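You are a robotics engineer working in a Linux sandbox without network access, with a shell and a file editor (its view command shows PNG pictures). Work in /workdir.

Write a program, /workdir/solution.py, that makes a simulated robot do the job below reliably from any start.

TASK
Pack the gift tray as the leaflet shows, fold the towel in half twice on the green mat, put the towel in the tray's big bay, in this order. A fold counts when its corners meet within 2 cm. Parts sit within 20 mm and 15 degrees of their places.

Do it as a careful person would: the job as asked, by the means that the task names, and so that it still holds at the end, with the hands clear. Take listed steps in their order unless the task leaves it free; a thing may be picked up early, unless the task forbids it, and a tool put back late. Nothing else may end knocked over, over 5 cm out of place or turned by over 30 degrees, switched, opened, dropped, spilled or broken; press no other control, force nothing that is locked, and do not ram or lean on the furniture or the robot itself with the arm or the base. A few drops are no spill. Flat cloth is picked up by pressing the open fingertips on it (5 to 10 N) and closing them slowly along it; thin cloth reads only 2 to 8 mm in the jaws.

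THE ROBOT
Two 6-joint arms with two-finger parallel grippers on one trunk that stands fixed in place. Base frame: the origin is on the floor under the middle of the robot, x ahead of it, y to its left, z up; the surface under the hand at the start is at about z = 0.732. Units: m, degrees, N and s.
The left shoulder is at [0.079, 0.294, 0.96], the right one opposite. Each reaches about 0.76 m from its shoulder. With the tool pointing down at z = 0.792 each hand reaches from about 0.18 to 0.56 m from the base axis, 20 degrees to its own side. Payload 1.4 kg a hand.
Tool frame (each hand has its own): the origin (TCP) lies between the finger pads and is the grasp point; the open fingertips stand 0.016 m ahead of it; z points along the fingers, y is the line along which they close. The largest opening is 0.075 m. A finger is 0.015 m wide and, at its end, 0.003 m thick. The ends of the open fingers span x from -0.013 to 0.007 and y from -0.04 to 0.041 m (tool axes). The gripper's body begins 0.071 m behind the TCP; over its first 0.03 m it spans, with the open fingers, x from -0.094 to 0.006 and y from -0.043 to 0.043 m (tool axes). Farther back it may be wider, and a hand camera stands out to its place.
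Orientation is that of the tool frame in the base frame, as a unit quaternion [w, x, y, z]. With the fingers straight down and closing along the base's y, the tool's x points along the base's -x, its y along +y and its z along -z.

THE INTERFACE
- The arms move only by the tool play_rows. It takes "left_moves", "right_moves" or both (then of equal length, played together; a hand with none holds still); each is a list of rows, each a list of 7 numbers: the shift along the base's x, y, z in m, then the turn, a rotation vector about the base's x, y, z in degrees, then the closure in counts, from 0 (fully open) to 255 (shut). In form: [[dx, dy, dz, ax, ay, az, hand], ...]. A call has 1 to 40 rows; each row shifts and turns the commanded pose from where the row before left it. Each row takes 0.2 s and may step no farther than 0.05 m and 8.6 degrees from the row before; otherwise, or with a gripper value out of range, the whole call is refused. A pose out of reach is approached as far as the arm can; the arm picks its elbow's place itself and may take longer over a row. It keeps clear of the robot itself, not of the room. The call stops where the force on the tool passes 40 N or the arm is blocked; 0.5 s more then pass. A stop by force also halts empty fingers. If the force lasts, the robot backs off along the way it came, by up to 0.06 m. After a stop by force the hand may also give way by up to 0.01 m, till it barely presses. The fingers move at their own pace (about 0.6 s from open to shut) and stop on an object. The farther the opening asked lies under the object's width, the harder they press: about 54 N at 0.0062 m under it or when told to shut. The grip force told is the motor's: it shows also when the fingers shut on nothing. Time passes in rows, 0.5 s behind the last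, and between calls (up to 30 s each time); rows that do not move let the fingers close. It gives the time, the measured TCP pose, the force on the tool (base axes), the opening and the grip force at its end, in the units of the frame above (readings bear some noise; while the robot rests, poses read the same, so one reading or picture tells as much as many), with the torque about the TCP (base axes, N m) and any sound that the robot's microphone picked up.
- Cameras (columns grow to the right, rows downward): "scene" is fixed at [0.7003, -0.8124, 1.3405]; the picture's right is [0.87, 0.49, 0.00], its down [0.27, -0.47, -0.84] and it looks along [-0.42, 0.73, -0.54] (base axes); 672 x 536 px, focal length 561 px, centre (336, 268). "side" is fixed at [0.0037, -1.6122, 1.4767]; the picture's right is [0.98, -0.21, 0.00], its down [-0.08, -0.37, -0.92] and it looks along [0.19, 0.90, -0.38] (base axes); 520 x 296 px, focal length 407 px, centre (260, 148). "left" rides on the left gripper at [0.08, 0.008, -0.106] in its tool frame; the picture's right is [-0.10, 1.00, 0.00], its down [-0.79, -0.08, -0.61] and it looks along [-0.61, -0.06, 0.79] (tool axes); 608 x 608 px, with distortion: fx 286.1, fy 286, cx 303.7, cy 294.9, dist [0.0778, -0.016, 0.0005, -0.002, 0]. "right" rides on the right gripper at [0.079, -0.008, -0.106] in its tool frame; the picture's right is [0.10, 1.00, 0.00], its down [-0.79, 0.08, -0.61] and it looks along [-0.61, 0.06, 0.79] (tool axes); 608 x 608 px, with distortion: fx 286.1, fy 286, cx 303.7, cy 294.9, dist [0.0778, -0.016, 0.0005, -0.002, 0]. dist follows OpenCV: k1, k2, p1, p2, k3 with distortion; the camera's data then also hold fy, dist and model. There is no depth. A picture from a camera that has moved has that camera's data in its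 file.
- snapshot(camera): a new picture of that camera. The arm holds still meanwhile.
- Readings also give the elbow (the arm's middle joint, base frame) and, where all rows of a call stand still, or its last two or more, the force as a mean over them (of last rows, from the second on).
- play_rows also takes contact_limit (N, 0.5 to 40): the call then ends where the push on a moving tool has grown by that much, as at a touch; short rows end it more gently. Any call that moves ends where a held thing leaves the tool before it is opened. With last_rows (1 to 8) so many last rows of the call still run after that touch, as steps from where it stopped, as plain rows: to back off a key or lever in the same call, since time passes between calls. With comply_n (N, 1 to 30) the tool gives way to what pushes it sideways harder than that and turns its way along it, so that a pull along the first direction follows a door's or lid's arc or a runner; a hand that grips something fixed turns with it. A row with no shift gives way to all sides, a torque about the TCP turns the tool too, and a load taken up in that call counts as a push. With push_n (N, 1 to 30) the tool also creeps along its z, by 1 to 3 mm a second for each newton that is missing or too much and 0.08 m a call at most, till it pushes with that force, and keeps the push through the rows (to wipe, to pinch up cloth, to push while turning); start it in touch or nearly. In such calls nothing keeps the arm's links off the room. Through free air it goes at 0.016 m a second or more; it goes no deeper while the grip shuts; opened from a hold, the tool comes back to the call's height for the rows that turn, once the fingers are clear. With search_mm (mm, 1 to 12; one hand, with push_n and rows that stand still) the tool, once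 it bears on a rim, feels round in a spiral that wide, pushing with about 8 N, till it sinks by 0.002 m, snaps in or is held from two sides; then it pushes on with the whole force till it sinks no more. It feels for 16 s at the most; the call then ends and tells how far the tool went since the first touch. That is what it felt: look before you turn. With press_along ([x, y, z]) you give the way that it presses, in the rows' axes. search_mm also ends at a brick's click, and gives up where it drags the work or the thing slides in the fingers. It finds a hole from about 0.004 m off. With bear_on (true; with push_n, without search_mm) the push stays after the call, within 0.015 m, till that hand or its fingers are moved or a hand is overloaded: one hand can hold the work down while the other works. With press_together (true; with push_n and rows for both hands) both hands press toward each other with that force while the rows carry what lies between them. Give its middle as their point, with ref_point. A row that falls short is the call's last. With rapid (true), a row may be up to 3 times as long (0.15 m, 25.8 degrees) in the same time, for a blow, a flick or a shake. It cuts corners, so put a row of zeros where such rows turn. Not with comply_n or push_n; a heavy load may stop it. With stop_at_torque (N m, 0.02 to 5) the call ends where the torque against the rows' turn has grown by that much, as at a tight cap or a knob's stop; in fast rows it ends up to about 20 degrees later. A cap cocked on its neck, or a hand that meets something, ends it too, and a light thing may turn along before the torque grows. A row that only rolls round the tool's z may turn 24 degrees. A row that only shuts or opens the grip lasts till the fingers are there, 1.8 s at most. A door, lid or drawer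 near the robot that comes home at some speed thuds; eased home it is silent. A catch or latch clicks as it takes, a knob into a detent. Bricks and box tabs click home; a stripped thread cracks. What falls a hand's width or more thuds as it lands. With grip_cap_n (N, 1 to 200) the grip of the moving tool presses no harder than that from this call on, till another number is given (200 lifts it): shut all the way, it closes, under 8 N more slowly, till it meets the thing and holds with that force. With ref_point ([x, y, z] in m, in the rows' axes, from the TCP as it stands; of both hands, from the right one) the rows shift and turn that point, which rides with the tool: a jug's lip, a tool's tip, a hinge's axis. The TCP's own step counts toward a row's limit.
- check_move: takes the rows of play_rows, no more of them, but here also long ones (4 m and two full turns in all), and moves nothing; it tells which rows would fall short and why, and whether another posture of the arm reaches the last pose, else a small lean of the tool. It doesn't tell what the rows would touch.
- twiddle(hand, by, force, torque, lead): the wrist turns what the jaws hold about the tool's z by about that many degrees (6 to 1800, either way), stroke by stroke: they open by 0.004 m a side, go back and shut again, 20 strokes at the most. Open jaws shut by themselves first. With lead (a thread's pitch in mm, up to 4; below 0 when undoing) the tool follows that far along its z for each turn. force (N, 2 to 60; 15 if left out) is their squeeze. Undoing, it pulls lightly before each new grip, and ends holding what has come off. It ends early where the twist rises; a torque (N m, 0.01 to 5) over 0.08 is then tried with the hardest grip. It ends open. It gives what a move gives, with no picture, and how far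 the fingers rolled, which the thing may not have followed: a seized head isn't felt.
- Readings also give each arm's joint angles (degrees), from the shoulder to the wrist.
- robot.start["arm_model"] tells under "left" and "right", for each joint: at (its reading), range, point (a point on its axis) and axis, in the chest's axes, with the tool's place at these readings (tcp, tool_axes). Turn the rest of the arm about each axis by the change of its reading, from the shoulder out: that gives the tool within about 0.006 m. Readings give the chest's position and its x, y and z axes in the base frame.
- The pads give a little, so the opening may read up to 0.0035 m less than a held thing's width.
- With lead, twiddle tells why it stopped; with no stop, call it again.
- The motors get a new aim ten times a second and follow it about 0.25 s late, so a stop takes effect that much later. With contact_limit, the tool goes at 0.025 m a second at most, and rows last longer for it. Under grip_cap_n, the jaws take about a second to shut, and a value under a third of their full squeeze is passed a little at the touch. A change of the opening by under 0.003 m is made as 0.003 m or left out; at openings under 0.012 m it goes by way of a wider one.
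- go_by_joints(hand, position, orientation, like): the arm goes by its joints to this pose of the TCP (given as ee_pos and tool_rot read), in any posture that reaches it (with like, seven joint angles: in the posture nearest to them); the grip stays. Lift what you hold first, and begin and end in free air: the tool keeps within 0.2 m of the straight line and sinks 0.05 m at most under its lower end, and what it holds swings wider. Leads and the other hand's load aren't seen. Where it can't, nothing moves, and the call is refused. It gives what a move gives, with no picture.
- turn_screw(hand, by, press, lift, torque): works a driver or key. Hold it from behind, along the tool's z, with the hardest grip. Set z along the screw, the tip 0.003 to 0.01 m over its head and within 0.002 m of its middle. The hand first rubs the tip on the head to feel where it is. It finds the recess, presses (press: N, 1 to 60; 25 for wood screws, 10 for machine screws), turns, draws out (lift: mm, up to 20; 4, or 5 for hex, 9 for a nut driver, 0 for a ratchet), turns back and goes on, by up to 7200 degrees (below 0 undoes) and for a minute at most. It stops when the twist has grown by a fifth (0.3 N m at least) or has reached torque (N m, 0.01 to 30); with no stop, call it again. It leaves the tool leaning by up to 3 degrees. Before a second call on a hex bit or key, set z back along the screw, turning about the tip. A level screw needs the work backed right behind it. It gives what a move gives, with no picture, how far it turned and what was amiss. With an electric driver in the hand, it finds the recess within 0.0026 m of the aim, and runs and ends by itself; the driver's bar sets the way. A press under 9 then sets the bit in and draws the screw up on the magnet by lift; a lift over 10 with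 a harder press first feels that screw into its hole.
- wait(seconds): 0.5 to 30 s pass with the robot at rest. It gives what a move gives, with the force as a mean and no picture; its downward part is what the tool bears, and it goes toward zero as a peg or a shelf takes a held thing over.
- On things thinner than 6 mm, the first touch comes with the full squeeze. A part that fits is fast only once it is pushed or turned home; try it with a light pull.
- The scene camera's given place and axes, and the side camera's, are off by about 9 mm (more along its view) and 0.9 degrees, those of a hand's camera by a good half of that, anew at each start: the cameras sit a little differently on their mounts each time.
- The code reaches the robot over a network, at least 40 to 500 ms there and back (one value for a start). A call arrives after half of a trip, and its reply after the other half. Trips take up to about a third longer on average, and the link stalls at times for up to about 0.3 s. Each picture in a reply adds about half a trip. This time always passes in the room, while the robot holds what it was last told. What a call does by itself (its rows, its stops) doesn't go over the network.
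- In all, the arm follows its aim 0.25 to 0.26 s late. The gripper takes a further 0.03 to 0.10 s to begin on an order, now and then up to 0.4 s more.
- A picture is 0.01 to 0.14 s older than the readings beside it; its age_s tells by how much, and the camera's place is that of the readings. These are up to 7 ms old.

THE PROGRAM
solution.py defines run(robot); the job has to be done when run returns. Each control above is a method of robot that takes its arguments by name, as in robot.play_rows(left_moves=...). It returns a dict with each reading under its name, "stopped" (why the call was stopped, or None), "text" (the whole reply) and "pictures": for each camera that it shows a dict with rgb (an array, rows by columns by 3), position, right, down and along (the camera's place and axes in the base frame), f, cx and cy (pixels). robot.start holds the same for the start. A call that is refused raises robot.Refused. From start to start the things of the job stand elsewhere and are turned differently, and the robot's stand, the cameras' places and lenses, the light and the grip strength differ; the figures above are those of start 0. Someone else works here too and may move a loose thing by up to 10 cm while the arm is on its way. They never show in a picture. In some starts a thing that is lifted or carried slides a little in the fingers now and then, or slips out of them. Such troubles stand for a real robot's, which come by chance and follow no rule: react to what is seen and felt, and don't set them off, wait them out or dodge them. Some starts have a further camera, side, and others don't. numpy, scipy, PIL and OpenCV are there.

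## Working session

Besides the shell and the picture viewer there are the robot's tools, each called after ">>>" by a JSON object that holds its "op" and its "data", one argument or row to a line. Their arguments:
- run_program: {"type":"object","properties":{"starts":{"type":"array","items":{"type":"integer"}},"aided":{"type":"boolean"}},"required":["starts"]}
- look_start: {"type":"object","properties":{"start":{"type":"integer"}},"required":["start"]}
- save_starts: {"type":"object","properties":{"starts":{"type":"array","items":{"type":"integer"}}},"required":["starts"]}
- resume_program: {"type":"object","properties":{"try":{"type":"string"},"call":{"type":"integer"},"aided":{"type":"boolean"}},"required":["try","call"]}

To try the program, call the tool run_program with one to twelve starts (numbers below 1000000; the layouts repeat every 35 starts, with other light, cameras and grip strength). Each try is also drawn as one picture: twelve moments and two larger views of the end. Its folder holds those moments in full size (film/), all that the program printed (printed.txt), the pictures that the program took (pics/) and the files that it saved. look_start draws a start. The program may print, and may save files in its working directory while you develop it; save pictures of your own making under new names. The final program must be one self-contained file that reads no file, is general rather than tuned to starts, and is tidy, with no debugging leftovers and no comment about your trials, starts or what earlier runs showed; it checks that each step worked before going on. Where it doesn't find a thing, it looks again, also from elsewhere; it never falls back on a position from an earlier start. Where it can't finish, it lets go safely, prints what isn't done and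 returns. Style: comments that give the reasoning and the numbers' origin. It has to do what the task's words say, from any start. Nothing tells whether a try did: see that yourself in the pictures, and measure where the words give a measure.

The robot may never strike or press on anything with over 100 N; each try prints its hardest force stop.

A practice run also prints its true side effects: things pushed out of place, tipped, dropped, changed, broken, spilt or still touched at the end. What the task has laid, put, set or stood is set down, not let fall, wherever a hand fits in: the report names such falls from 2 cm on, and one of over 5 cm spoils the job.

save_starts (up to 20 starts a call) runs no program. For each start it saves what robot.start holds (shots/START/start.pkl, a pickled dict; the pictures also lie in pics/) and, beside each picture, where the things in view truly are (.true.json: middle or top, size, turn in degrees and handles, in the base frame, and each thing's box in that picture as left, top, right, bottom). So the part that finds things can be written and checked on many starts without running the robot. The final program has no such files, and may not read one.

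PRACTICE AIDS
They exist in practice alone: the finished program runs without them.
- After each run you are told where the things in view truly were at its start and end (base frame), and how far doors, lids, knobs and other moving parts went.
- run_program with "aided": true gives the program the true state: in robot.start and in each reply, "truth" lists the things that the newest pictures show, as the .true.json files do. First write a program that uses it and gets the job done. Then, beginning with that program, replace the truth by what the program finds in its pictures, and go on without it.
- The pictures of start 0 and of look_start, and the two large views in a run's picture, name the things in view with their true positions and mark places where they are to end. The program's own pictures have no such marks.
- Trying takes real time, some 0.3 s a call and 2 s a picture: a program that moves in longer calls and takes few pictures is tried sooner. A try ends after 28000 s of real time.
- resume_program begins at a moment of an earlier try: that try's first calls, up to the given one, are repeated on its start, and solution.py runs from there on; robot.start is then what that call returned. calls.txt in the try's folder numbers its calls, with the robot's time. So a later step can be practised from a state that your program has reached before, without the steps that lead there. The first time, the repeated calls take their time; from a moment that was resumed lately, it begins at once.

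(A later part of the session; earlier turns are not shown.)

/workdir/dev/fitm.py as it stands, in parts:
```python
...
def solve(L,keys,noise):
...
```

View /workdir/pics/m.png

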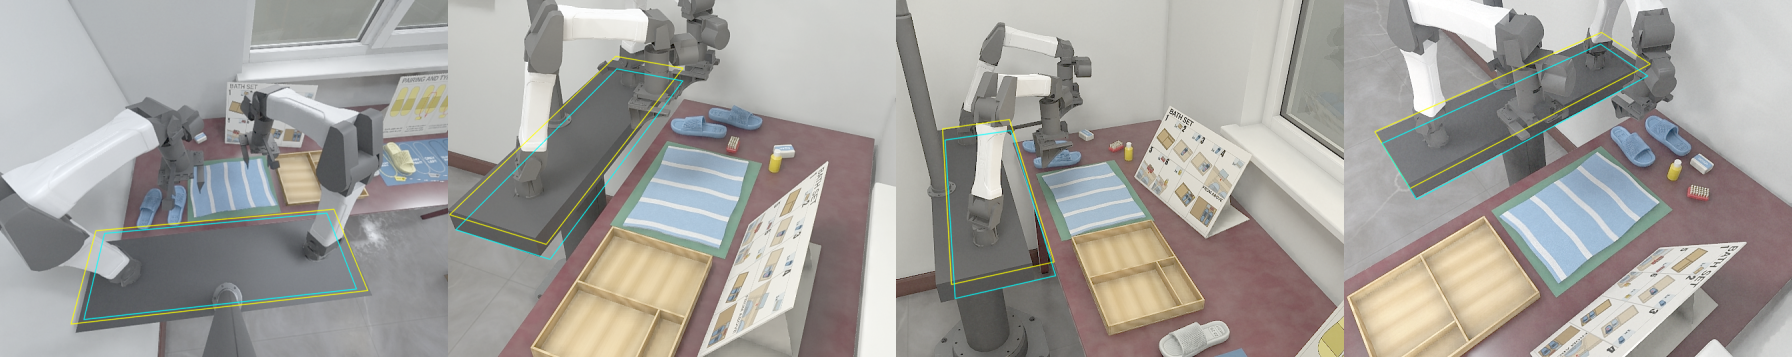

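```bash
mkdir -p /workdir/src; cd /workdir/src
cat > a_geom.py <<'E'
"""Pack the bath-set gift tray, fold the towel twice and lay it in the tray's big bay.

The readings put a hand up to some degrees off, so the program first calibrates both arms and
their cameras on the mat and the tray, and then plans in true coordinates (m, degrees).
"""
import itertools
import math

import cv2
import numpy as np
from scipy import ndimage

HANDS = ("left", "right")
UP = np.array([0.0, 0.0, 1.0])

# Sizes of the things of the job. Heights are above the floor.
TABLE_Z = 0.730
MAT_Z = 0.732
MAT_HALF = np.array([0.160, 0.210])
TRAY_HALF = np.array([0.135, 0.185])
TRAY_TOP_Z = 0.766
TRAY_FLOOR_Z = 0.735


class Trouble(Exception):
    """A step of the job could not be done."""


# ---------------------------------------------------------------------------------------------
# Poses and kinematics
# ---------------------------------------------------------------------------------------------

def rotation(vector):
    return cv2.Rodrigues(np.radians(np.asarray(vector, float)))[0]


def rotation_vector(matrix):
    return np.degrees(cv2.Rodrigues(np.ascontiguousarray(matrix))[0].ravel())


def rot_x(angle):
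    c, s = math.cos(math.radians(angle)), math.sin(math.radians(angle))
    return np.array([[1, 0, 0], [0, c, -s], [0, s, c]])


def rot_y(angle):
    c, s = math.cos(math.radians(angle)), math.sin(math.radians(angle))
    return np.array([[c, 0, s], [0, 1, 0], [-s, 0, c]])


def rot_z(angle):
    c, s = math.cos(math.radians(angle)), math.sin(math.radians(angle))
    return np.array([[c, -s, 0], [s, c, 0], [0, 0, 1]])


def wrap(angle, period=360.0):
    return (angle + period / 2) % period - period / 2


def unit(vector):
    return vector / np.maximum(np.linalg.norm(vector, axis=-1, keepdims=True), 1e-12)


def pose(position, axes=None):
    result = np.eye(4)
    result[:3, 3] = position
    if axes is not None:
        result[:3, :3] = axes
    return result


def flat_pose(x, y, z, yaw):
    return pose((x, y, z), rot_z(yaw))


def yaw_of(frame):
    return math.degrees(math.atan2(frame[1, 0], frame[0, 0]))


def inverse(frame):
    return pose(-frame[:3, :3].T @ frame[:3, 3], frame[:3, :3].T)


def carry(frame, points):
    """Points given in a frame, in that frame's parent."""
    return np.asarray(points, float) @ frame[:3, :3].T + frame[:3, 3]


def shifted(frame, shift):
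    return pose(frame[:3, 3] + shift, frame[:3, :3])


def blend(a, b, share):
    turn = rotation(share * rotation_vector(b[:3, :3] @ a[:3, :3].T))
    return pose(a[:3, 3] + share * (b[:3, 3] - a[:3, 3]), turn @ a[:3, :3])


def gap(a, b):
    """Distance and angle between two poses."""
    return (np.linalg.norm(b[:3, 3] - a[:3, 3]),
            np.linalg.norm(rotation_vector(b[:3, :3] @ a[:3, :3].T)))


def tool_axes(heading, tilt, bank=0.0):
    """Fingers down, the camera looking towards `heading`, the fingers tilted that way by `tilt`.

    Without bank the closing line stays level, so both fingertips are equally high.
    """
    return rot_z(heading) @ rot_y(-tilt) @ rot_x(bank) @ np.diag([-1.0, 1.0, -1.0])


# Link lengths and joint ranges as arm_model gives them (its locked third joint is left out).
SHOULDER_OFFSET, UPPER_ARM, FOREARM, WRIST_LINK = 0.020, 0.2640, 0.2522, 0.0740
FOREARM_BEND = 13.75
TCP_FROM_WRIST = np.array([0.0437, 0.0, 0.1663])
JOINT_RANGE = np.array([[-148, 173], [-88, 118], [2, 175], [-88, 88], [2, 178], [-118, 118]], float)
MIRROR = {"left": -1.0, "right": 1.0}
ARM_BASE = {"left": np.array([0.06, 0.30, 0.96]), "right": np.array([0.06, -0.30, 0.96])}


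def arm_chain(hand, joints):
    """The tool's pose, a point on each joint's axis, and each joint's axis."""
    side = MIRROR[hand]
    plane = rot_z(side * joints[0])
    shoulder = ARM_BASE[hand] + plane[:, 0] * SHOULDER_OFFSET
    elbow = shoulder + plane @ rot_y(joints[1])[:, 2] * UPPER_ARM
    pitch = elbow + plane @ rot_y(joints[1] + joints[2] - FOREARM_BEND)[:, 2] * FOREARM
    link = plane @ rot_y(joints[1] + joints[2] + joints[3])
    wrist = pitch + link[:, 2] * WRIST_LINK
    axes = link @ rot_x(side * (joints[4] - 90)) @ rot_z(side * joints[5])
    across = plane[:, 1]
    return (pose(wrist + axes @ TCP_FROM_WRIST, axes),
            np.array([ARM_BASE[hand], shoulder, elbow, pitch, wrist, wrist]),
            np.array([side * UP, across, across, across, side * link[:, 0], side * axes[:, 2]]))


def solve_arm(hand, tool):
    """The joint angles (elbow up) for a tool pose; None if it is too far away."""
    side = MIRROR[hand]
    wrist = tool[:3, 3] - tool[:3, :3] @ TCP_FROM_WRIST - ARM_BASE[hand]
    bearing = math.degrees(math.atan2(wrist[1], wrist[0]))
    axes = rot_z(-bearing) @ tool[:3, :3]
    pitch = math.degrees(math.atan2(axes[0, 2], axes[2, 2])) % 360
    swing = -math.degrees(math.asin(min(1.0, max(-1.0, axes[1, 2]))))
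    roll = yaw_of((rot_y(pitch) @ rot_x(swing)).T @ axes)
    out = (math.hypot(wrist[0], wrist[1]) - SHOULDER_OFFSET
           - WRIST_LINK * math.sin(math.radians(pitch)))
    up = wrist[2] - WRIST_LINK * math.cos(math.radians(pitch))
    cosine = (out ** 2 + up ** 2 - UPPER_ARM ** 2 - FOREARM ** 2) / (2 * UPPER_ARM * FOREARM)
    if abs(cosine) > 1:
        return None
    bend = math.acos(cosine)
    shoulder = math.degrees(math.atan2(out, up) - math.atan2(
        FOREARM * math.sin(bend), UPPER_ARM + FOREARM * cosine))
    elbow = math.degrees(bend) + FOREARM_BEND
    return np.array([side * bearing, shoulder, elbow, pitch - shoulder - elbow,
                     90 + side * swing, side * roll])


def joint_room(joints):
    """Degrees to the nearest joint limit; an elbow within 10 degrees of straight counts as one."""
    if joints is None:
        return -math.inf
    return min((joints - JOINT_RANGE[:, 0]).min(), (JOINT_RANGE[:, 1] - joints).min(),
               joints[2] - FOREARM_BEND - 10)


def gravity_torques(tool, points, axes):
    """Rough torque of the arm's own weight about each joint (N m), from masses of a light arm."""
    masses = np.array([1.2, 0.5, 0.6, 0.4, 0.4, 0.7])
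    places = np.array([(points[1] + points[2]) / 2, points[2], (points[2] + points[3]) / 2,
                       points[3], points[4], points[4] + tool[:3, :3] @ (0.01, 0.0, 0.07)])
    beyond = np.arange(6) >= np.array([0, 0, 2, 4, 5, 5])[:, None]
    lever = (beyond * masses) @ places - (beyond @ masses)[:, None] * points
    return 9.81 * (lever[:, 0] * axes[:, 1] - lever[:, 1] * axes[:, 0])


# One finger, seen from the side and from the camera (tool axes, stereo from two openings):
# for each z, the x of its flaring far edge and its thickness. Its near edge is straight.
FINGER_NEAR_X = 0.0055
FINGERTIP_Z = 0.016
FINGER_Z = np.array([16, 10, 2, -4, -9, -14, -20, -26, -34, -42, -49, -55, -60]) * 1e-3
FINGER_FAR_X = np.array([-6, -10.5, -18.5, -24, -28.5, -33.5, -38, -44, -53, -64, -77, -90, -92]) * 1e-3
FINGER_THICKNESS = np.array([3.2, 3.9, 5.3, 6.4, 7.3, 8.6, 10.3, 12.8, 16.3, 19.0, 21.8, 23.6, 24]) * 1e-3
FINGER_PAD = 0.001      # the visible inner face lies this far behind the opening that is read
OPEN = 0.075


def finger_points(opening, side):
    """Corners of one finger's cross-sections: (section, corner, xyz), outer corners first."""
    inner = np.full_like(FINGER_Z, side * (opening / 2 + FINGER_PAD))
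    outer = side * (opening / 2 + FINGER_THICKNESS)
    near = np.full_like(FINGER_Z, FINGER_NEAR_X)
    return np.stack([np.c_[near, outer, FINGER_Z], np.c_[FINGER_FAR_X, outer, FINGER_Z],
                     np.c_[FINGER_FAR_X, inner, FINGER_Z], np.c_[near, inner, FINGER_Z]], axis=1)
E
cat > b_calib.py <<'E'


# ---------------------------------------------------------------------------------------------
# Pictures
# ---------------------------------------------------------------------------------------------

def sample(image, pixels):
    """Bilinear values of an image at a two-dimensional array of pixel positions."""
    pixels = pixels.astype(np.float32)
    return cv2.remap(image, pixels[..., 0], pixels[..., 1], cv2.INTER_LINEAR,
                     borderMode=cv2.BORDER_CONSTANT)


def disc(radius):
    return cv2.getStructuringElement(cv2.MORPH_ELLIPSE, (2 * radius + 1, 2 * radius + 1))


def grown(mask, radius):
    return cv2.dilate(mask.astype(np.uint8), disc(radius)) > 0


def opened(mask, radius):
    return cv2.morphologyEx(mask.astype(np.uint8), cv2.MORPH_OPEN, disc(radius)) > 0


def fill_hull(image, pixels, value):
    hull = cv2.convexHull(np.round(np.clip(pixels, -2000, 4000) * 16).astype(np.int32))
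    cv2.fillConvexPoly(image, hull, value, cv2.LINE_8, 4)


def outline_points(colours, inside, outside, least_area):
    """Points, to a fraction of a pixel, where a region of one kind borders on another."""
    inside = opened(inside, 1).astype(np.uint8)
    height, width = inside.shape
    steps = np.arange(-4, 4.01, 0.5)
    found = [np.zeros((0, 2))]
    for contour in cv2.findContours(inside, cv2.RETR_LIST, cv2.CHAIN_APPROX_NONE)[0]:
        if cv2.contourArea(contour) < least_area:
            continue
        points = contour[:, 0].astype(float)
        along = unit(np.roll(points, -5, 0) - np.roll(points, 5, 0))
        points, normals = points[::3], np.c_[-along[::3, 1], along[::3, 0]]
        keep = (points.min(1) > 7) & (points[:, 0] < width - 8) & (points[:, 1] < height - 8)
        beside = np.round(points + 5 * normals).astype(int)
        keep[keep] = outside[beside[keep, 1], beside[keep, 0]]
        points, normals = points[keep], normals[keep]
        if not len(points):
            continue
        # The edge lies where the share of the inner colour along the normal adds up to.
        values = sample(colours, points[:, None] + normals[:, None] * steps[:, None])
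        outer = values[:, -2:].mean(1)
        step = values[:, :2].mean(1) - outer
        share = np.einsum("nkc,nc->nk", values - outer[:, None], step)
        share = np.clip(share / ((step ** 2).sum(1)[:, None] + 1e-6), 0, 1)
        found.append(points + normals * (share.sum(1) * 0.5 - 4.25)[:, None])
    return np.vstack(found)


class View:
    """One picture with its lens and its place; for a hand camera also the arm's state."""

    def __init__(self, picture, hand=None, joints=None, slack=None, opening=None):
        self.rgb = picture["rgb"]
        self.height, self.width = self.rgb.shape[:2]
        self.focus = np.array([picture["f"], picture.get("fy", picture["f"])], float)
        self.centre = np.array([picture["cx"], picture["cy"]], float)
        self.distortion = np.array(picture.get("dist", np.zeros(5)), float)
        u, _, v = np.linalg.svd(np.array([picture[k] for k in ("right", "down", "along")]).T)
        self.camera = pose(picture["position"], u @ v)
        self.hand, self.joints, self.slack, self.opening = hand, joints, slack, opening
        self.tool = None
        self.clear = np.ones((self.height, self.width), bool)    # not hidden by the own hand
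        self.classify(np.ones(3))

    def classify(self, gains):
        """Sort the pixels by colour shares, which shade and exposure leave alone."""
        self.colours = cv2.GaussianBlur(self.rgb.astype(np.float32), (0, 0), 1.0)
        self.colours = self.colours * gains.astype(np.float32) + 4     # 4 calms the dark pixels
        self.brightness = self.colours.sum(2)
        self.shares = self.colours / self.brightness[..., None]
        r, g, b = np.moveaxis(self.shares, 2, 0)
        self.green = (g - r > 0.04) & (g - b > 0.02)
        self.wood = (g - b > 0.075) & (r - g > 0.035)
        self.table = (r - g > 0.05) & (g - b < 0.045)
        self.blue = (b - r > 0.07) & (b > g)

    def pixels_of(self, local):
        """Pixels of points in the camera's frame; those behind it land far outside."""
        x, y = np.moveaxis(local[..., :2] / np.maximum(local[..., 2:], 1e-4), -1, 0)
        k1, k2, p1, p2, k3 = self.distortion
        r2 = np.minimum(x * x + y * y, 2.6)      # the lens model ends at the picture's corners
        radial = 1 + r2 * (k1 + r2 * (k2 + r2 * k3))
        xc, yc = np.clip(x, -1.6, 1.6), np.clip(y, -1.6, 1.6)
        bent = np.stack([x * radial + 2 * p1 * xc * yc + p2 * (r2 + 2 * xc * xc),
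                         y * radial + p1 * (r2 + 2 * yc * yc) + 2 * p2 * xc * yc], -1)
        return bent * self.focus + self.centre

    def project(self, points):
        return self.pixels_of((np.asarray(points, float) - self.camera[:3, 3]) @ self.camera[:3, :3])

    def rays(self, pixels):
        """Directions through pixels, in the camera's frame, scaled to a depth of 1."""
        pixels = np.asarray(pixels, float).reshape(-1, 2)
        rays = np.c_[(pixels - self.centre) / self.focus, np.ones(len(pixels))]
        for _ in range(6):
            rays[:, :2] += (pixels - self.pixels_of(rays)) / self.focus / 1.1
        return rays

    def on_plane(self, pixels, z):
        rays = self.rays(pixels) @ self.camera[:3, :3].T
        depth = (z - self.camera[2, 3]) / np.minimum(rays[:, 2:], -1e-3)
        return self.camera[:3, 3] + rays * depth

    def mask_hand(self, mount):
        """Mark what the fingers and the gripper's body hide."""
        hidden = np.zeros((self.height, self.width), np.uint8)
        to_camera = inverse(mount)
        for side in (-1, 1):
            finger = self.pixels_of(carry(to_camera, finger_points(self.opening, side)))
            for first in range(0, len(finger) - 1, 3):
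                fill_hull(hidden, finger[first:first + 4].reshape(-1, 2), 1)
        # Everything below the fingers' bases in the picture is the gripper, or of no use.
        edge = [(FINGER_NEAR_X, y, -0.053) for y in np.linspace(-0.11, 0.11, 12)]
        below = np.vstack([self.pixels_of(carry(to_camera, edge)),
                           [(2 * self.width, 2 * self.height), (-self.width, 2 * self.height)]])
        cv2.fillPoly(hidden, [np.round(below).astype(np.int32)], 1)
        self.clear = ~grown(hidden, 3)

    def fixture_edges(self):
        """Rays along the outlines of the mat and of the tray."""
        table = self.table & self.clear
        mat = outline_points(self.colours, self.green & self.clear, table, 300)
        tray = outline_points(self.colours, self.wood & self.clear,
                              table | (self.green & self.clear), 3000)
        return self.rays(mat), self.rays(tray)


class Grid:
    """A map of the table top as an array with x along its rows and y along its columns."""

    def __init__(self, low, high, cell):
        self.low, self.cell = np.array(low, float), cell
        xs, ys = (np.arange(a, b, cell) for a, b in zip(low, high))
        self.points = np.stack(np.meshgrid(xs, ys, indexing="ij"), -1)
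        self.shape = self.points.shape[:2]

    def lookup(self, view, z):
        """The pixel of every cell at height z."""
        return view.project(np.dstack([self.points, np.full(self.shape, z)]))

    def gather(self, views, z, layer):
        """Per cell, the sum over the views of layer(view) where the cell is in sight."""
        return sum(sample((layer(view) * view.clear).astype(np.float32), self.lookup(view, z))
                   for view in views)

    def index(self, points):
        cells = np.round((np.asarray(points)[..., :2] - self.low) / self.cell).astype(int)
        return (np.clip(cells[..., 0], 0, self.shape[0] - 1),
                np.clip(cells[..., 1], 0, self.shape[1] - 1))

    def local(self, frame):
        """The cells' x and y in a frame that lies flat."""
        return (self.points - frame[:2, 3]) @ frame[:2, :2]


TABLE_GRID = Grid((0.0, -0.95), (1.0, 0.85), 0.005)


def find_rectangle(evidence, half):
    """The place (x, y, yaw) of a rectangle of known size that covers the most evidence."""
    reach = int(np.linalg.norm(half) / TABLE_GRID.cell) + 1
    offsets = np.stack(np.mgrid[-reach:reach + 1, -reach:reach + 1], -1) * TABLE_GRID.cell
    best = (-math.inf, None)
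    for yaw in range(-88, 92, 4):
        inside = (np.abs(offsets @ rot_z(yaw)[:2, :2]) <= half).all(-1).astype(np.float32)
        score = cv2.filter2D(np.clip(evidence, -1, 1), -1, inside / inside.sum(),
                             borderType=cv2.BORDER_CONSTANT)
        cell = np.unravel_index(score.argmax(), score.shape)
        if score[cell] > best[0]:
            best = (score[cell], np.append(TABLE_GRID.points[cell], yaw))
    return best


# ---------------------------------------------------------------------------------------------
# Calibration
# ---------------------------------------------------------------------------------------------

# Per arm: joint offsets (degrees), sag (degrees per N m), turn (degrees) and shift (mm) of its
# base, turn and shift of the camera on its mount. Typical values and spreads of this robot:
OFFSET, SAG, BASE_TURN, BASE_SHIFT = slice(0, 6), slice(6, 12), slice(12, 15), slice(15, 18)
MOUNT_TURN, MOUNT_SHIFT, MOUNT = slice(18, 21), slice(21, 24), slice(18, 24)
ARM_TYPICAL = np.array([0] * 6 + [0, 0.04, 0.1, 0.65, 1.0, 0] + [0, -0.8, 0] + [0] * 9, float)
ARM_SPREAD = np.array([0.8, 1.2, 1.2, 2.5, 2.0, 1.2] + [0.01, 0.08, 0.15, 0.5, 0.6, 0.5]
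                      + [0.3, 0.5, 0.3] + [8, 4, 4] + [0.6] * 3 + [5, 5, 9], float)
BACKLASH = np.array([0.12, 0.07, 0.03, 0.02, 0.04, 0.03])    # degrees that a joint trails
JOINT_SCATTER = 0.06    # degrees per joint that this model leaves unexplained
EDGE_NOISE = 1.2        # px; far above the scatter, as neighbouring edge points err together


def nominal_mount(hand):
    """The hand camera's pose in the tool frame, as the robot's description gives it."""
    side = MIRROR[hand]
    along = unit(np.array([-0.609, 0.060 * side, 0.791]))
    right = unit(np.cross(along, np.cross([0.098 * side, 0.995, 0.0], along)))
    return pose((0.0795, -0.0077 * side, -0.1063), np.c_[right, np.cross(along, right), along])


def moved_mount(hand, change):
    mount = nominal_mount(hand)
    return pose(mount[:3, 3] + change[3:] * 1e-3, rotation(change[:3]) @ mount[:3, :3])


def fit_mount(hand, views):
    """Find the camera on its mount from the outline of the open fingers in its own pictures.

    Averaged over the views, the background is a coloured blur and the fingers stay dark grey.
    Returns the mount's turn and shift, and their covariance.
    """
    view = views[0]
    image = np.mean([3 * v.colours.max(2) - 2 * v.colours.min(2) for v in views], axis=0)
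    image = np.log(image).astype(np.float32)
    starts, ends = [], []
    for side in (-1, 1):
        finger = finger_points(OPEN, side)
        # Round the silhouette: up the near outer edge, over the tip, down the far inner edge.
        line = np.vstack([finger[10::-1, 0], finger[:1, 3], finger[:7, 2]])[::side]
        for a, b in zip(line, line[1:]):
            count = 1 + int(np.linalg.norm(b - a) / 0.002)
            starts += [a + (b - a) * (k + 0.4) / count for k in range(count)]
            ends += [a + (b - a) * (k + 0.6) / count for k in range(count)]

    def outline(change):
        to_camera = inverse(moved_mount(hand, change))
        a, b = (view.pixels_of(carry(to_camera, points)) for points in (starts, ends))
        along = unit(b - a)
        return (a + b) / 2, np.c_[-along[:, 1], along[:, 0]]

    def contrast(shift):
        points, normals = outline(np.r_[0, 0, 0, shift])
        values = sample(image, points[:, None] + normals[:, None] * np.array([[-4], [4]]))
        return np.clip(values[:, 1] - values[:, 0], -0.5, 0.5).mean()

    # The mount is mostly off along the view, so search that way farthest.
    axes = nominal_mount(hand)[:3, :3]
    shifts = itertools.product(np.arange(-15, 16, 2.5), np.arange(-15, 16, 2.5), range(-28, 29, 4))
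    change = np.r_[0, 0, 0, max((axes @ shift for shift in shifts), key=contrast)]
    prior = np.diag(ARM_SPREAD[MOUNT] ** -2)
    for reach in (7, 5, 3, 2, 2):
        points, normals = outline(change)
        steps = np.arange(-reach, reach + 0.01, 0.5)
        rise = np.diff(np.exp(sample(image, points[:, None] + normals[:, None] * steps[:, None])))
        weights = np.maximum(rise - 0.4 * rise.max(1, keepdims=True), 0) + 1e-9
        misses = weights @ (steps[1:] - 0.25) / weights.sum(1)
        slopes = np.array([((outline(change + 0.01 * e)[0] - points) * normals).sum(1) / 0.01
                           for e in np.eye(6)]).T
        trust = 1 / (1 + (2 * misses / reach) ** 2) / 2.0 ** 2
        information = slopes.T @ (slopes * trust[:, None]) + prior
        change = change + np.linalg.solve(information, slopes.T @ (trust * misses) - prior @ change)
    return change, np.linalg.inv(information)


def outline_misses(camera, rays, place, half, heights):
    """By how many pixels rays pass outside the silhouette of an upright box at (x, y, yaw)."""
    rays = rays @ camera[:3, :3].T
    sides = []
    for z in heights:
        depth = (z - camera[2, 3]) / np.minimum(rays[:, 2:], -1e-3)
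        local = (camera[:2, 3] + rays[:, :2] * depth - place[:2]) @ rot_z(place[2])[:2, :2]
        sides.append(np.c_[local - half, -local - half] / depth)
    return 286 * np.min(sides, axis=0).max(1)


class Calibration:
    """What is known of both arms' errors and of where the mat and the tray lie.

    Every picture that shows their outlines refines it, as in a Kalman filter.
    """
    ARM = {"left": slice(0, 24), "right": slice(24, 48)}
    MAT, TRAY = slice(48, 51), slice(51, 54)      # x and y in mm, yaw in degrees

    def __init__(self):
        self.state = np.r_[ARM_TYPICAL, ARM_TYPICAL, np.zeros(6)]
        self.covariance = np.diag(np.r_[ARM_SPREAD, ARM_SPREAD, [40, 40, 8] * 2] ** 2)

    def place(self, which):
        return self.state[which] * (1e-3, 1e-3, 1)

    @property
    def mat(self):
        x, y, yaw = self.place(self.MAT)
        return flat_pose(x, y, MAT_Z, yaw)

    @property
    def tray(self):
        x, y, yaw = self.place(self.TRAY)
        return flat_pose(x, y, TRAY_FLOOR_Z, yaw)

    def reset(self, which, values, covariance):
        self.state[which] = values
        self.covariance[which, :] = self.covariance[:, which] = 0
        self.covariance[which, which] = covariance

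    def set_mount(self, hand, change, covariance):
        first = self.ARM[hand].start
        self.reset(slice(first + MOUNT.start, first + MOUNT.stop), change, covariance)

    def mount(self, hand):
        return moved_mount(hand, self.state[self.ARM[hand]][MOUNT])

    def base(self, hand):
        errors = self.state[self.ARM[hand]]
        turn = rotation(errors[BASE_TURN])
        return pose(ARM_BASE[hand] - turn @ ARM_BASE[hand] + errors[BASE_SHIFT] * 1e-3, turn)

    def joint_errors(self, hand, joints):
        errors = self.state[self.ARM[hand]]
        return errors[OFFSET] + errors[SAG] * gravity_torques(*arm_chain(hand, joints))

    def true_tool(self, hand, joints, slack=0.0):
        """Where the tool truly is at these joint readings."""
        true_joints = joints + self.joint_errors(hand, joints) + slack
        return self.base(hand) @ arm_chain(hand, true_joints)[0]

    def joints_for(self, hand, tool):
        """The joint readings at which the tool truly has this pose; None if out of reach."""
        joints = solve_arm(hand, inverse(self.base(hand)) @ tool)
        return None if joints is None else joints - self.joint_errors(hand, joints)

    def locate(self, view, scatter=0.0):
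        view.tool = self.true_tool(view.hand, view.joints, view.slack + scatter)
        view.camera = view.tool @ self.mount(view.hand)

    def camera_slopes(self, view):
        """How each error of the arm turns (degrees) and shifts (mm) the view's camera."""
        chain = arm_chain(view.hand, view.joints)

        def turns(axes, points):
            return np.c_[axes, np.cross(axes, view.camera[:3, 3] - points) * math.radians(1e3)].T

        def shifts(axes):
            return np.c_[np.zeros((3, 3)), axes].T

        joints, tool = turns(chain[2], chain[1]), view.tool[:3, :3].T
        return np.hstack([joints, joints * gravity_torques(*chain),
                          turns(np.eye(3), ARM_BASE[view.hand]), shifts(np.eye(3)),
                          turns(tool, view.camera[:3, 3]), shifts(tool)])

    def misses(self, view, edges, change=np.zeros(12)):
        """Misses of the mat's and the tray's outline, after a change of camera and places."""
        camera = pose(view.camera[:3, 3] + change[3:6] * 1e-3,
                      rotation(change[:3]) @ view.camera[:3, :3])
        mat, tray = (self.place(which) + step * (1e-3, 1e-3, 1)
                     for which, step in ((self.MAT, change[6:9]), (self.TRAY, change[9:])))
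        return (outline_misses(camera, edges[0], mat, MAT_HALF, [MAT_Z]),
                outline_misses(camera, edges[1], tray, TRAY_HALF, [TABLE_Z, TRAY_TOP_Z]))

    def refine(self, views, tolerances):
        """Fit the state to the outlines in the views, with ever tighter tolerances (px).

        Returns the remaining misses on the mat and on the tray.
        """
        edges = [view.fixture_edges() for view in views]
        size = len(self.state)
        before = np.r_[self.state, np.zeros(6 * len(views))]
        prior = np.eye(len(before)) / JOINT_SCATTER ** 2
        prior[:size, :size] = np.linalg.inv(self.covariance)
        estimate = before.copy()
        for tolerance in tolerances:
            information, pull = prior.copy(), prior @ (before - estimate)
            for k, view in enumerate(views):
                own = slice(size + 6 * k, size + 6 * k + 6)
                self.locate(view, estimate[own])
                misses = np.concatenate(self.misses(view, edges[k]))
                slopes = np.array([np.concatenate(self.misses(view, edges[k], 0.01 * e)) - misses
                                   for e in np.eye(12)]).T / 0.01
                trust = 1 / (1 + (misses / tolerance) ** 2) ** 2
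                trust /= max(EDGE_NOISE, tolerance / 2) ** 2
                link = np.zeros((12, len(before)))
                link[:6, self.ARM[view.hand]] = self.camera_slopes(view)
                link[:6, own] = link[:6, self.ARM[view.hand]][:, OFFSET]
                link[6:, self.MAT.start:size] = np.eye(6)
                information += link.T @ (slopes.T @ (slopes * trust[:, None])) @ link
                pull -= link.T @ (slopes.T @ (trust * misses))
            estimate = estimate + np.linalg.solve(information, pull)
            self.state = estimate[:size].copy()
        self.covariance = np.linalg.inv(information)[:size, :size]
        for k, view in enumerate(views):
            self.locate(view, estimate[size + 6 * k:size + 6 * k + 6])
        misses = [self.misses(view, edge) for view, edge in zip(views, edges)]
        return [np.abs(np.concatenate(kind)) for kind in zip(*misses)]
E
cat > ../dev/build.py <<'E'
import glob,sys
def source(upto='z'):
    return ''.join(open(f).read() for f in sorted(glob.glob('/workdir/src/[a-z]_*.py')) if f.split('/')[-1][0]<=upto)
def load(upto='z'):
    import types; m=types.ModuleType('sol'); sys.modules['sol']=m; open('/workdir/dev/_sol.py','w').write(source(upto)); exec(compile(source(upto),'/workdir/dev/_sol.py','exec'),m.__dict__); return m
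if __name__=='__main__':
    s=source()
    for f in sys.argv[1:]: s+='\n'+open('/workdir/dev/'+f).read()
    open('/workdir/solution.py','w').write(s)
E
cd ../dev; cat > t_cal.py <<'E'
import os; os.environ['OMP_NUM_THREADS']='1'
import build,pickle,time; build.load('b'); from sol import *
np.set_printoptions(linewidth=220,suppress=True)
ims=[]
for s in (0,6,3):
    L=pickle.load(open(f'../runs/005_start{s}/log.pkl','rb'))[:-2]; V=[]; last={}
    for p in L:
        h=p['cam']; q=np.delete(p['read'][h+'_joint angles'],2); sl=-BACKLASH*np.sign(q-last.get(h,q)); last[h]=q
        V.append(View(p,h,q,sl,0.075))
    C=Calibration(); t=time.time()
    for h in HANDS:
        vs=[v for v in V if v.hand==h][:8]; ch,cov=fit_mount(h,vs); C.set_mount(h,ch,cov); print(h,ch.round(1),np.sqrt(np.diag(cov)).round(1))
        im=np.mean([v.rgb for v in vs],0).astype(np.uint8); im=cv2.resize((255*(im/255)**.6).astype(np.uint8),None,fx=2,fy=2)
        for side in (-1,1):
            for u in vs[0].pixels_of(carry(inverse(C.mount(h)),finger_points(OPEN,side)))[:,[0,2]].reshape(-1,2): cv2.circle(im,tuple(np.round(u*2+.5).astype(int)),1,(255,255,0),-1)
        ims.append(im[460:820,300:950])
    for v in V: v.mask_hand(C.mount(v.hand)); C.locate(v)
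    sc,m=find_rectangle(TABLE_GRID.gather(V,MAT_Z,lambda v:v.green*1.-v.table),MAT_HALF); sc2,tr=find_rectangle(TABLE_GRID.gather(V,.75,lambda v:v.wood*1.-v.table-v.green),TRAY_HALF); print(sc,m,sc2,tr)
    C.state[48:]=np.r_[m*[1e3,1e3,1],tr*[1e3,1e3,1]]
    ms=C.refine(V,(30,30,20,15,10,6,4,3,2,1.5,1,1,1)); print([np.percentile(m,[50,80]).round(2) for m in ms],C.state[48:].round(1),time.time()-t)
    for h in HANDS: print(C.state[C.ARM[h]].round(1))
cv2.imwrite('../pics/m.png',np.vstack([np.hstack(ims[i::2]) for i in (0,1)])[:,:,::-1])
E
python3 t_cal.py
```

```text
left [-0.2  1.1 -0.1 -5.1  2.8 -1.2] [0.3 0.3 0.4 0.6 1.3 0.6]
right [ 0.4  1.  -0.1 -4.6 -3.1 -5.4] [0.3 0.3 0.4 0.6 1.3 0.7]
0.28896385 [ 0.335 -0.055  0.   ] 0.98971945 [ 0.355 -0.485  0.   ]
[array([0.1 , 0.21]), array([0.18, 0.42])] [ 344.3  -68.1   -0.7  339.6 -494.2   -0.7] 2.870891571044922
[ 0.5 -0.7  0.8 -2.6  0.1 -0.6  0.   0.1 -0.   0.7  0.5 -0.   0.  -0.5 -0.1 -5.6 -0.6 -1.1  0.1  0.4  0.2 -4.   3.9 -0.6]
[ 0.   0.8 -0.1  1.8  1.9 -0.2  0.   0.   0.1  0.6  0.8 -0.2  0.3 -1.1  0.   5.8  0.8 -2.9  0.2  0.3 -0.4 -3.6 -4.1 -4.7]
left [-0.3  1.1  0.  -2.8  1.3 -2.9] [0.3 0.3 0.4 0.6 1.3 0.7]
right [-0.4  0.9  0.3 -4.2 -0.8 -7.5] [0.3 0.3 0.4 0.6 1.3 0.7]
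0.301583 [ 0.39 -0.01  0.  ] 0.99923486 [ 0.385 -0.435  0.   ]
[array([0.1 , 0.22]), array([0.16, 0.4 ])] [ 401.8  -15.5   -0.1  401.6 -441.2   -0.1] 2.8978781700134277
[-0.3  0.2 -0.4 -0.  -0.9 -0.   0.   0.1  0.   0.7  0.7 -0.1  0.2 -0.8  0.   4.4 -0.1 -2.7 -0.1  0.6  0.2 -2.3  1.9 -1.9]
[ 0.2  0.5 -0.1 -2.9  1.1 -0.7  0.   0.  -0.   0.8  0.8  0.   0.  -0.7  0.  -5.5  0.2  0.4 -0.7  0.1 -0.  -3.3 -1.9 -5.8]
left [ 0.2  0.9  0.1 -3.7 -6.1  0.1] [0.3 0.3 0.4 0.5 1.3 0.6]
right [ 0.1  0.9  0.2  6.8 -4.5 -8.1] [0.3 0.4 0.5 0.7 1.3 0.8]
0.29771104 [0.34  0.145 0.   ] 0.97975045 [ 0.345 -0.28   0.   ]
[array([0.11, 0.23]), array([0.17, 0.73])] [ 345.2  130.7   -0.5  341.8 -295.2   -0.6] 2.884573459625244
[-0.1 -0.3  0.  -0.9 -1.9  0.5  0.   0.1  0.1  0.6  0.6 -0.1  0.2 -0.5  0.  -0.6  0.1 -0.5  0.5  0.2  0.5 -2.6 -5.   1.3]
[-0.   0.8  0.4  0.5  2.2  1.   0.   0.   0.   0.8  0.3 -0.   0.1 -1.3 -0.   0.5  0.2 -2.   0.1  0.   0.3  8.3 -4.2 -7.1]
```

View /workdir/pics/m.png

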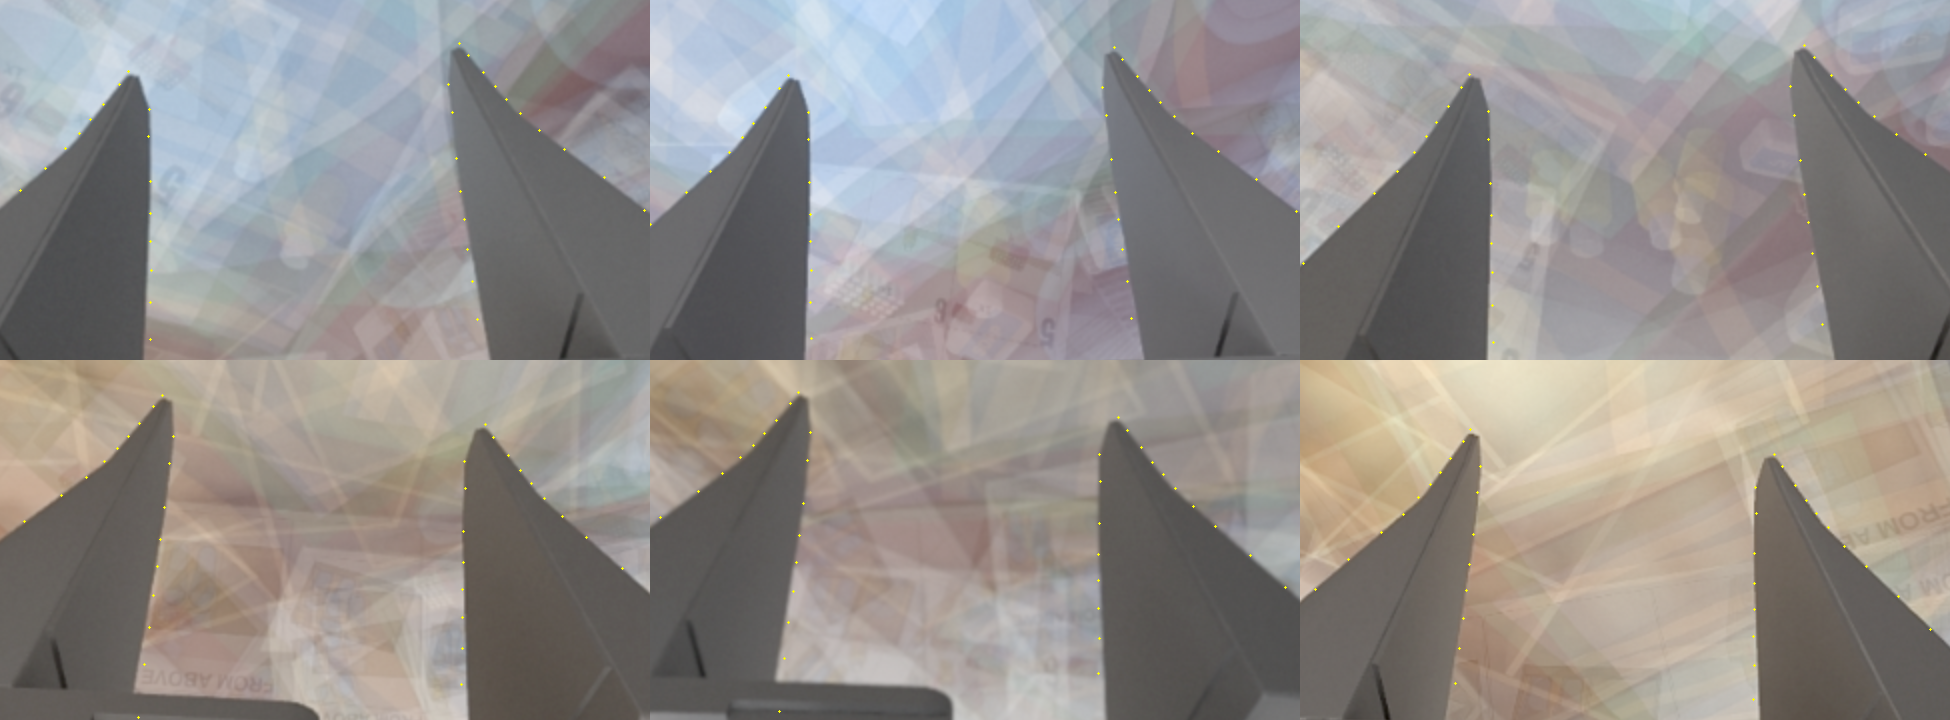

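```bash
cd /workdir; ls; ls src dev runs; wc -l src/*.py; cat dev/build.py
```

```text
dev
mont.py
pics
runs
shots
solution.py
src
start0
tools_list.py
dev:
_sol.py
build.py
cal0.pkl
cal3.pkl
cal6.pkl
e1.py
e2.py
fitm.py
geo.py
geo2.py
kin.py
kin_.py
lib0.py
mot.py
ov.py
pnp.py
stereo.py
t_cal.py

runs:
003_start0
004_start0
005_start0
005_start3
005_start6
006_start0

src:
a_geom.py
b_calib.py
  195 src/a_geom.py
  390 src/b_calib.py
  585 total
import glob,sys
def source(upto='z'):
    return ''.join(open(f).read() for f in sorted(glob.glob('/workdir/src/[a-z]_*.py')) if f.split('/')[-1][0]<=upto)
def load(upto='z'):
    import types; m=types.ModuleType('sol'); sys.modules['sol']=m; open('/workdir/dev/_sol.py','w').write(source(upto)); exec(compile(source(upto),'/workdir/dev/_sol.py','exec'),m.__dict__); return m
if __name__=='__main__':
    s=source()
    for f in sys.argv[1:]: s+='\n'+open('/workdir/dev/'+f).read()
    open('/workdir/solution.py','w').write(s)
```

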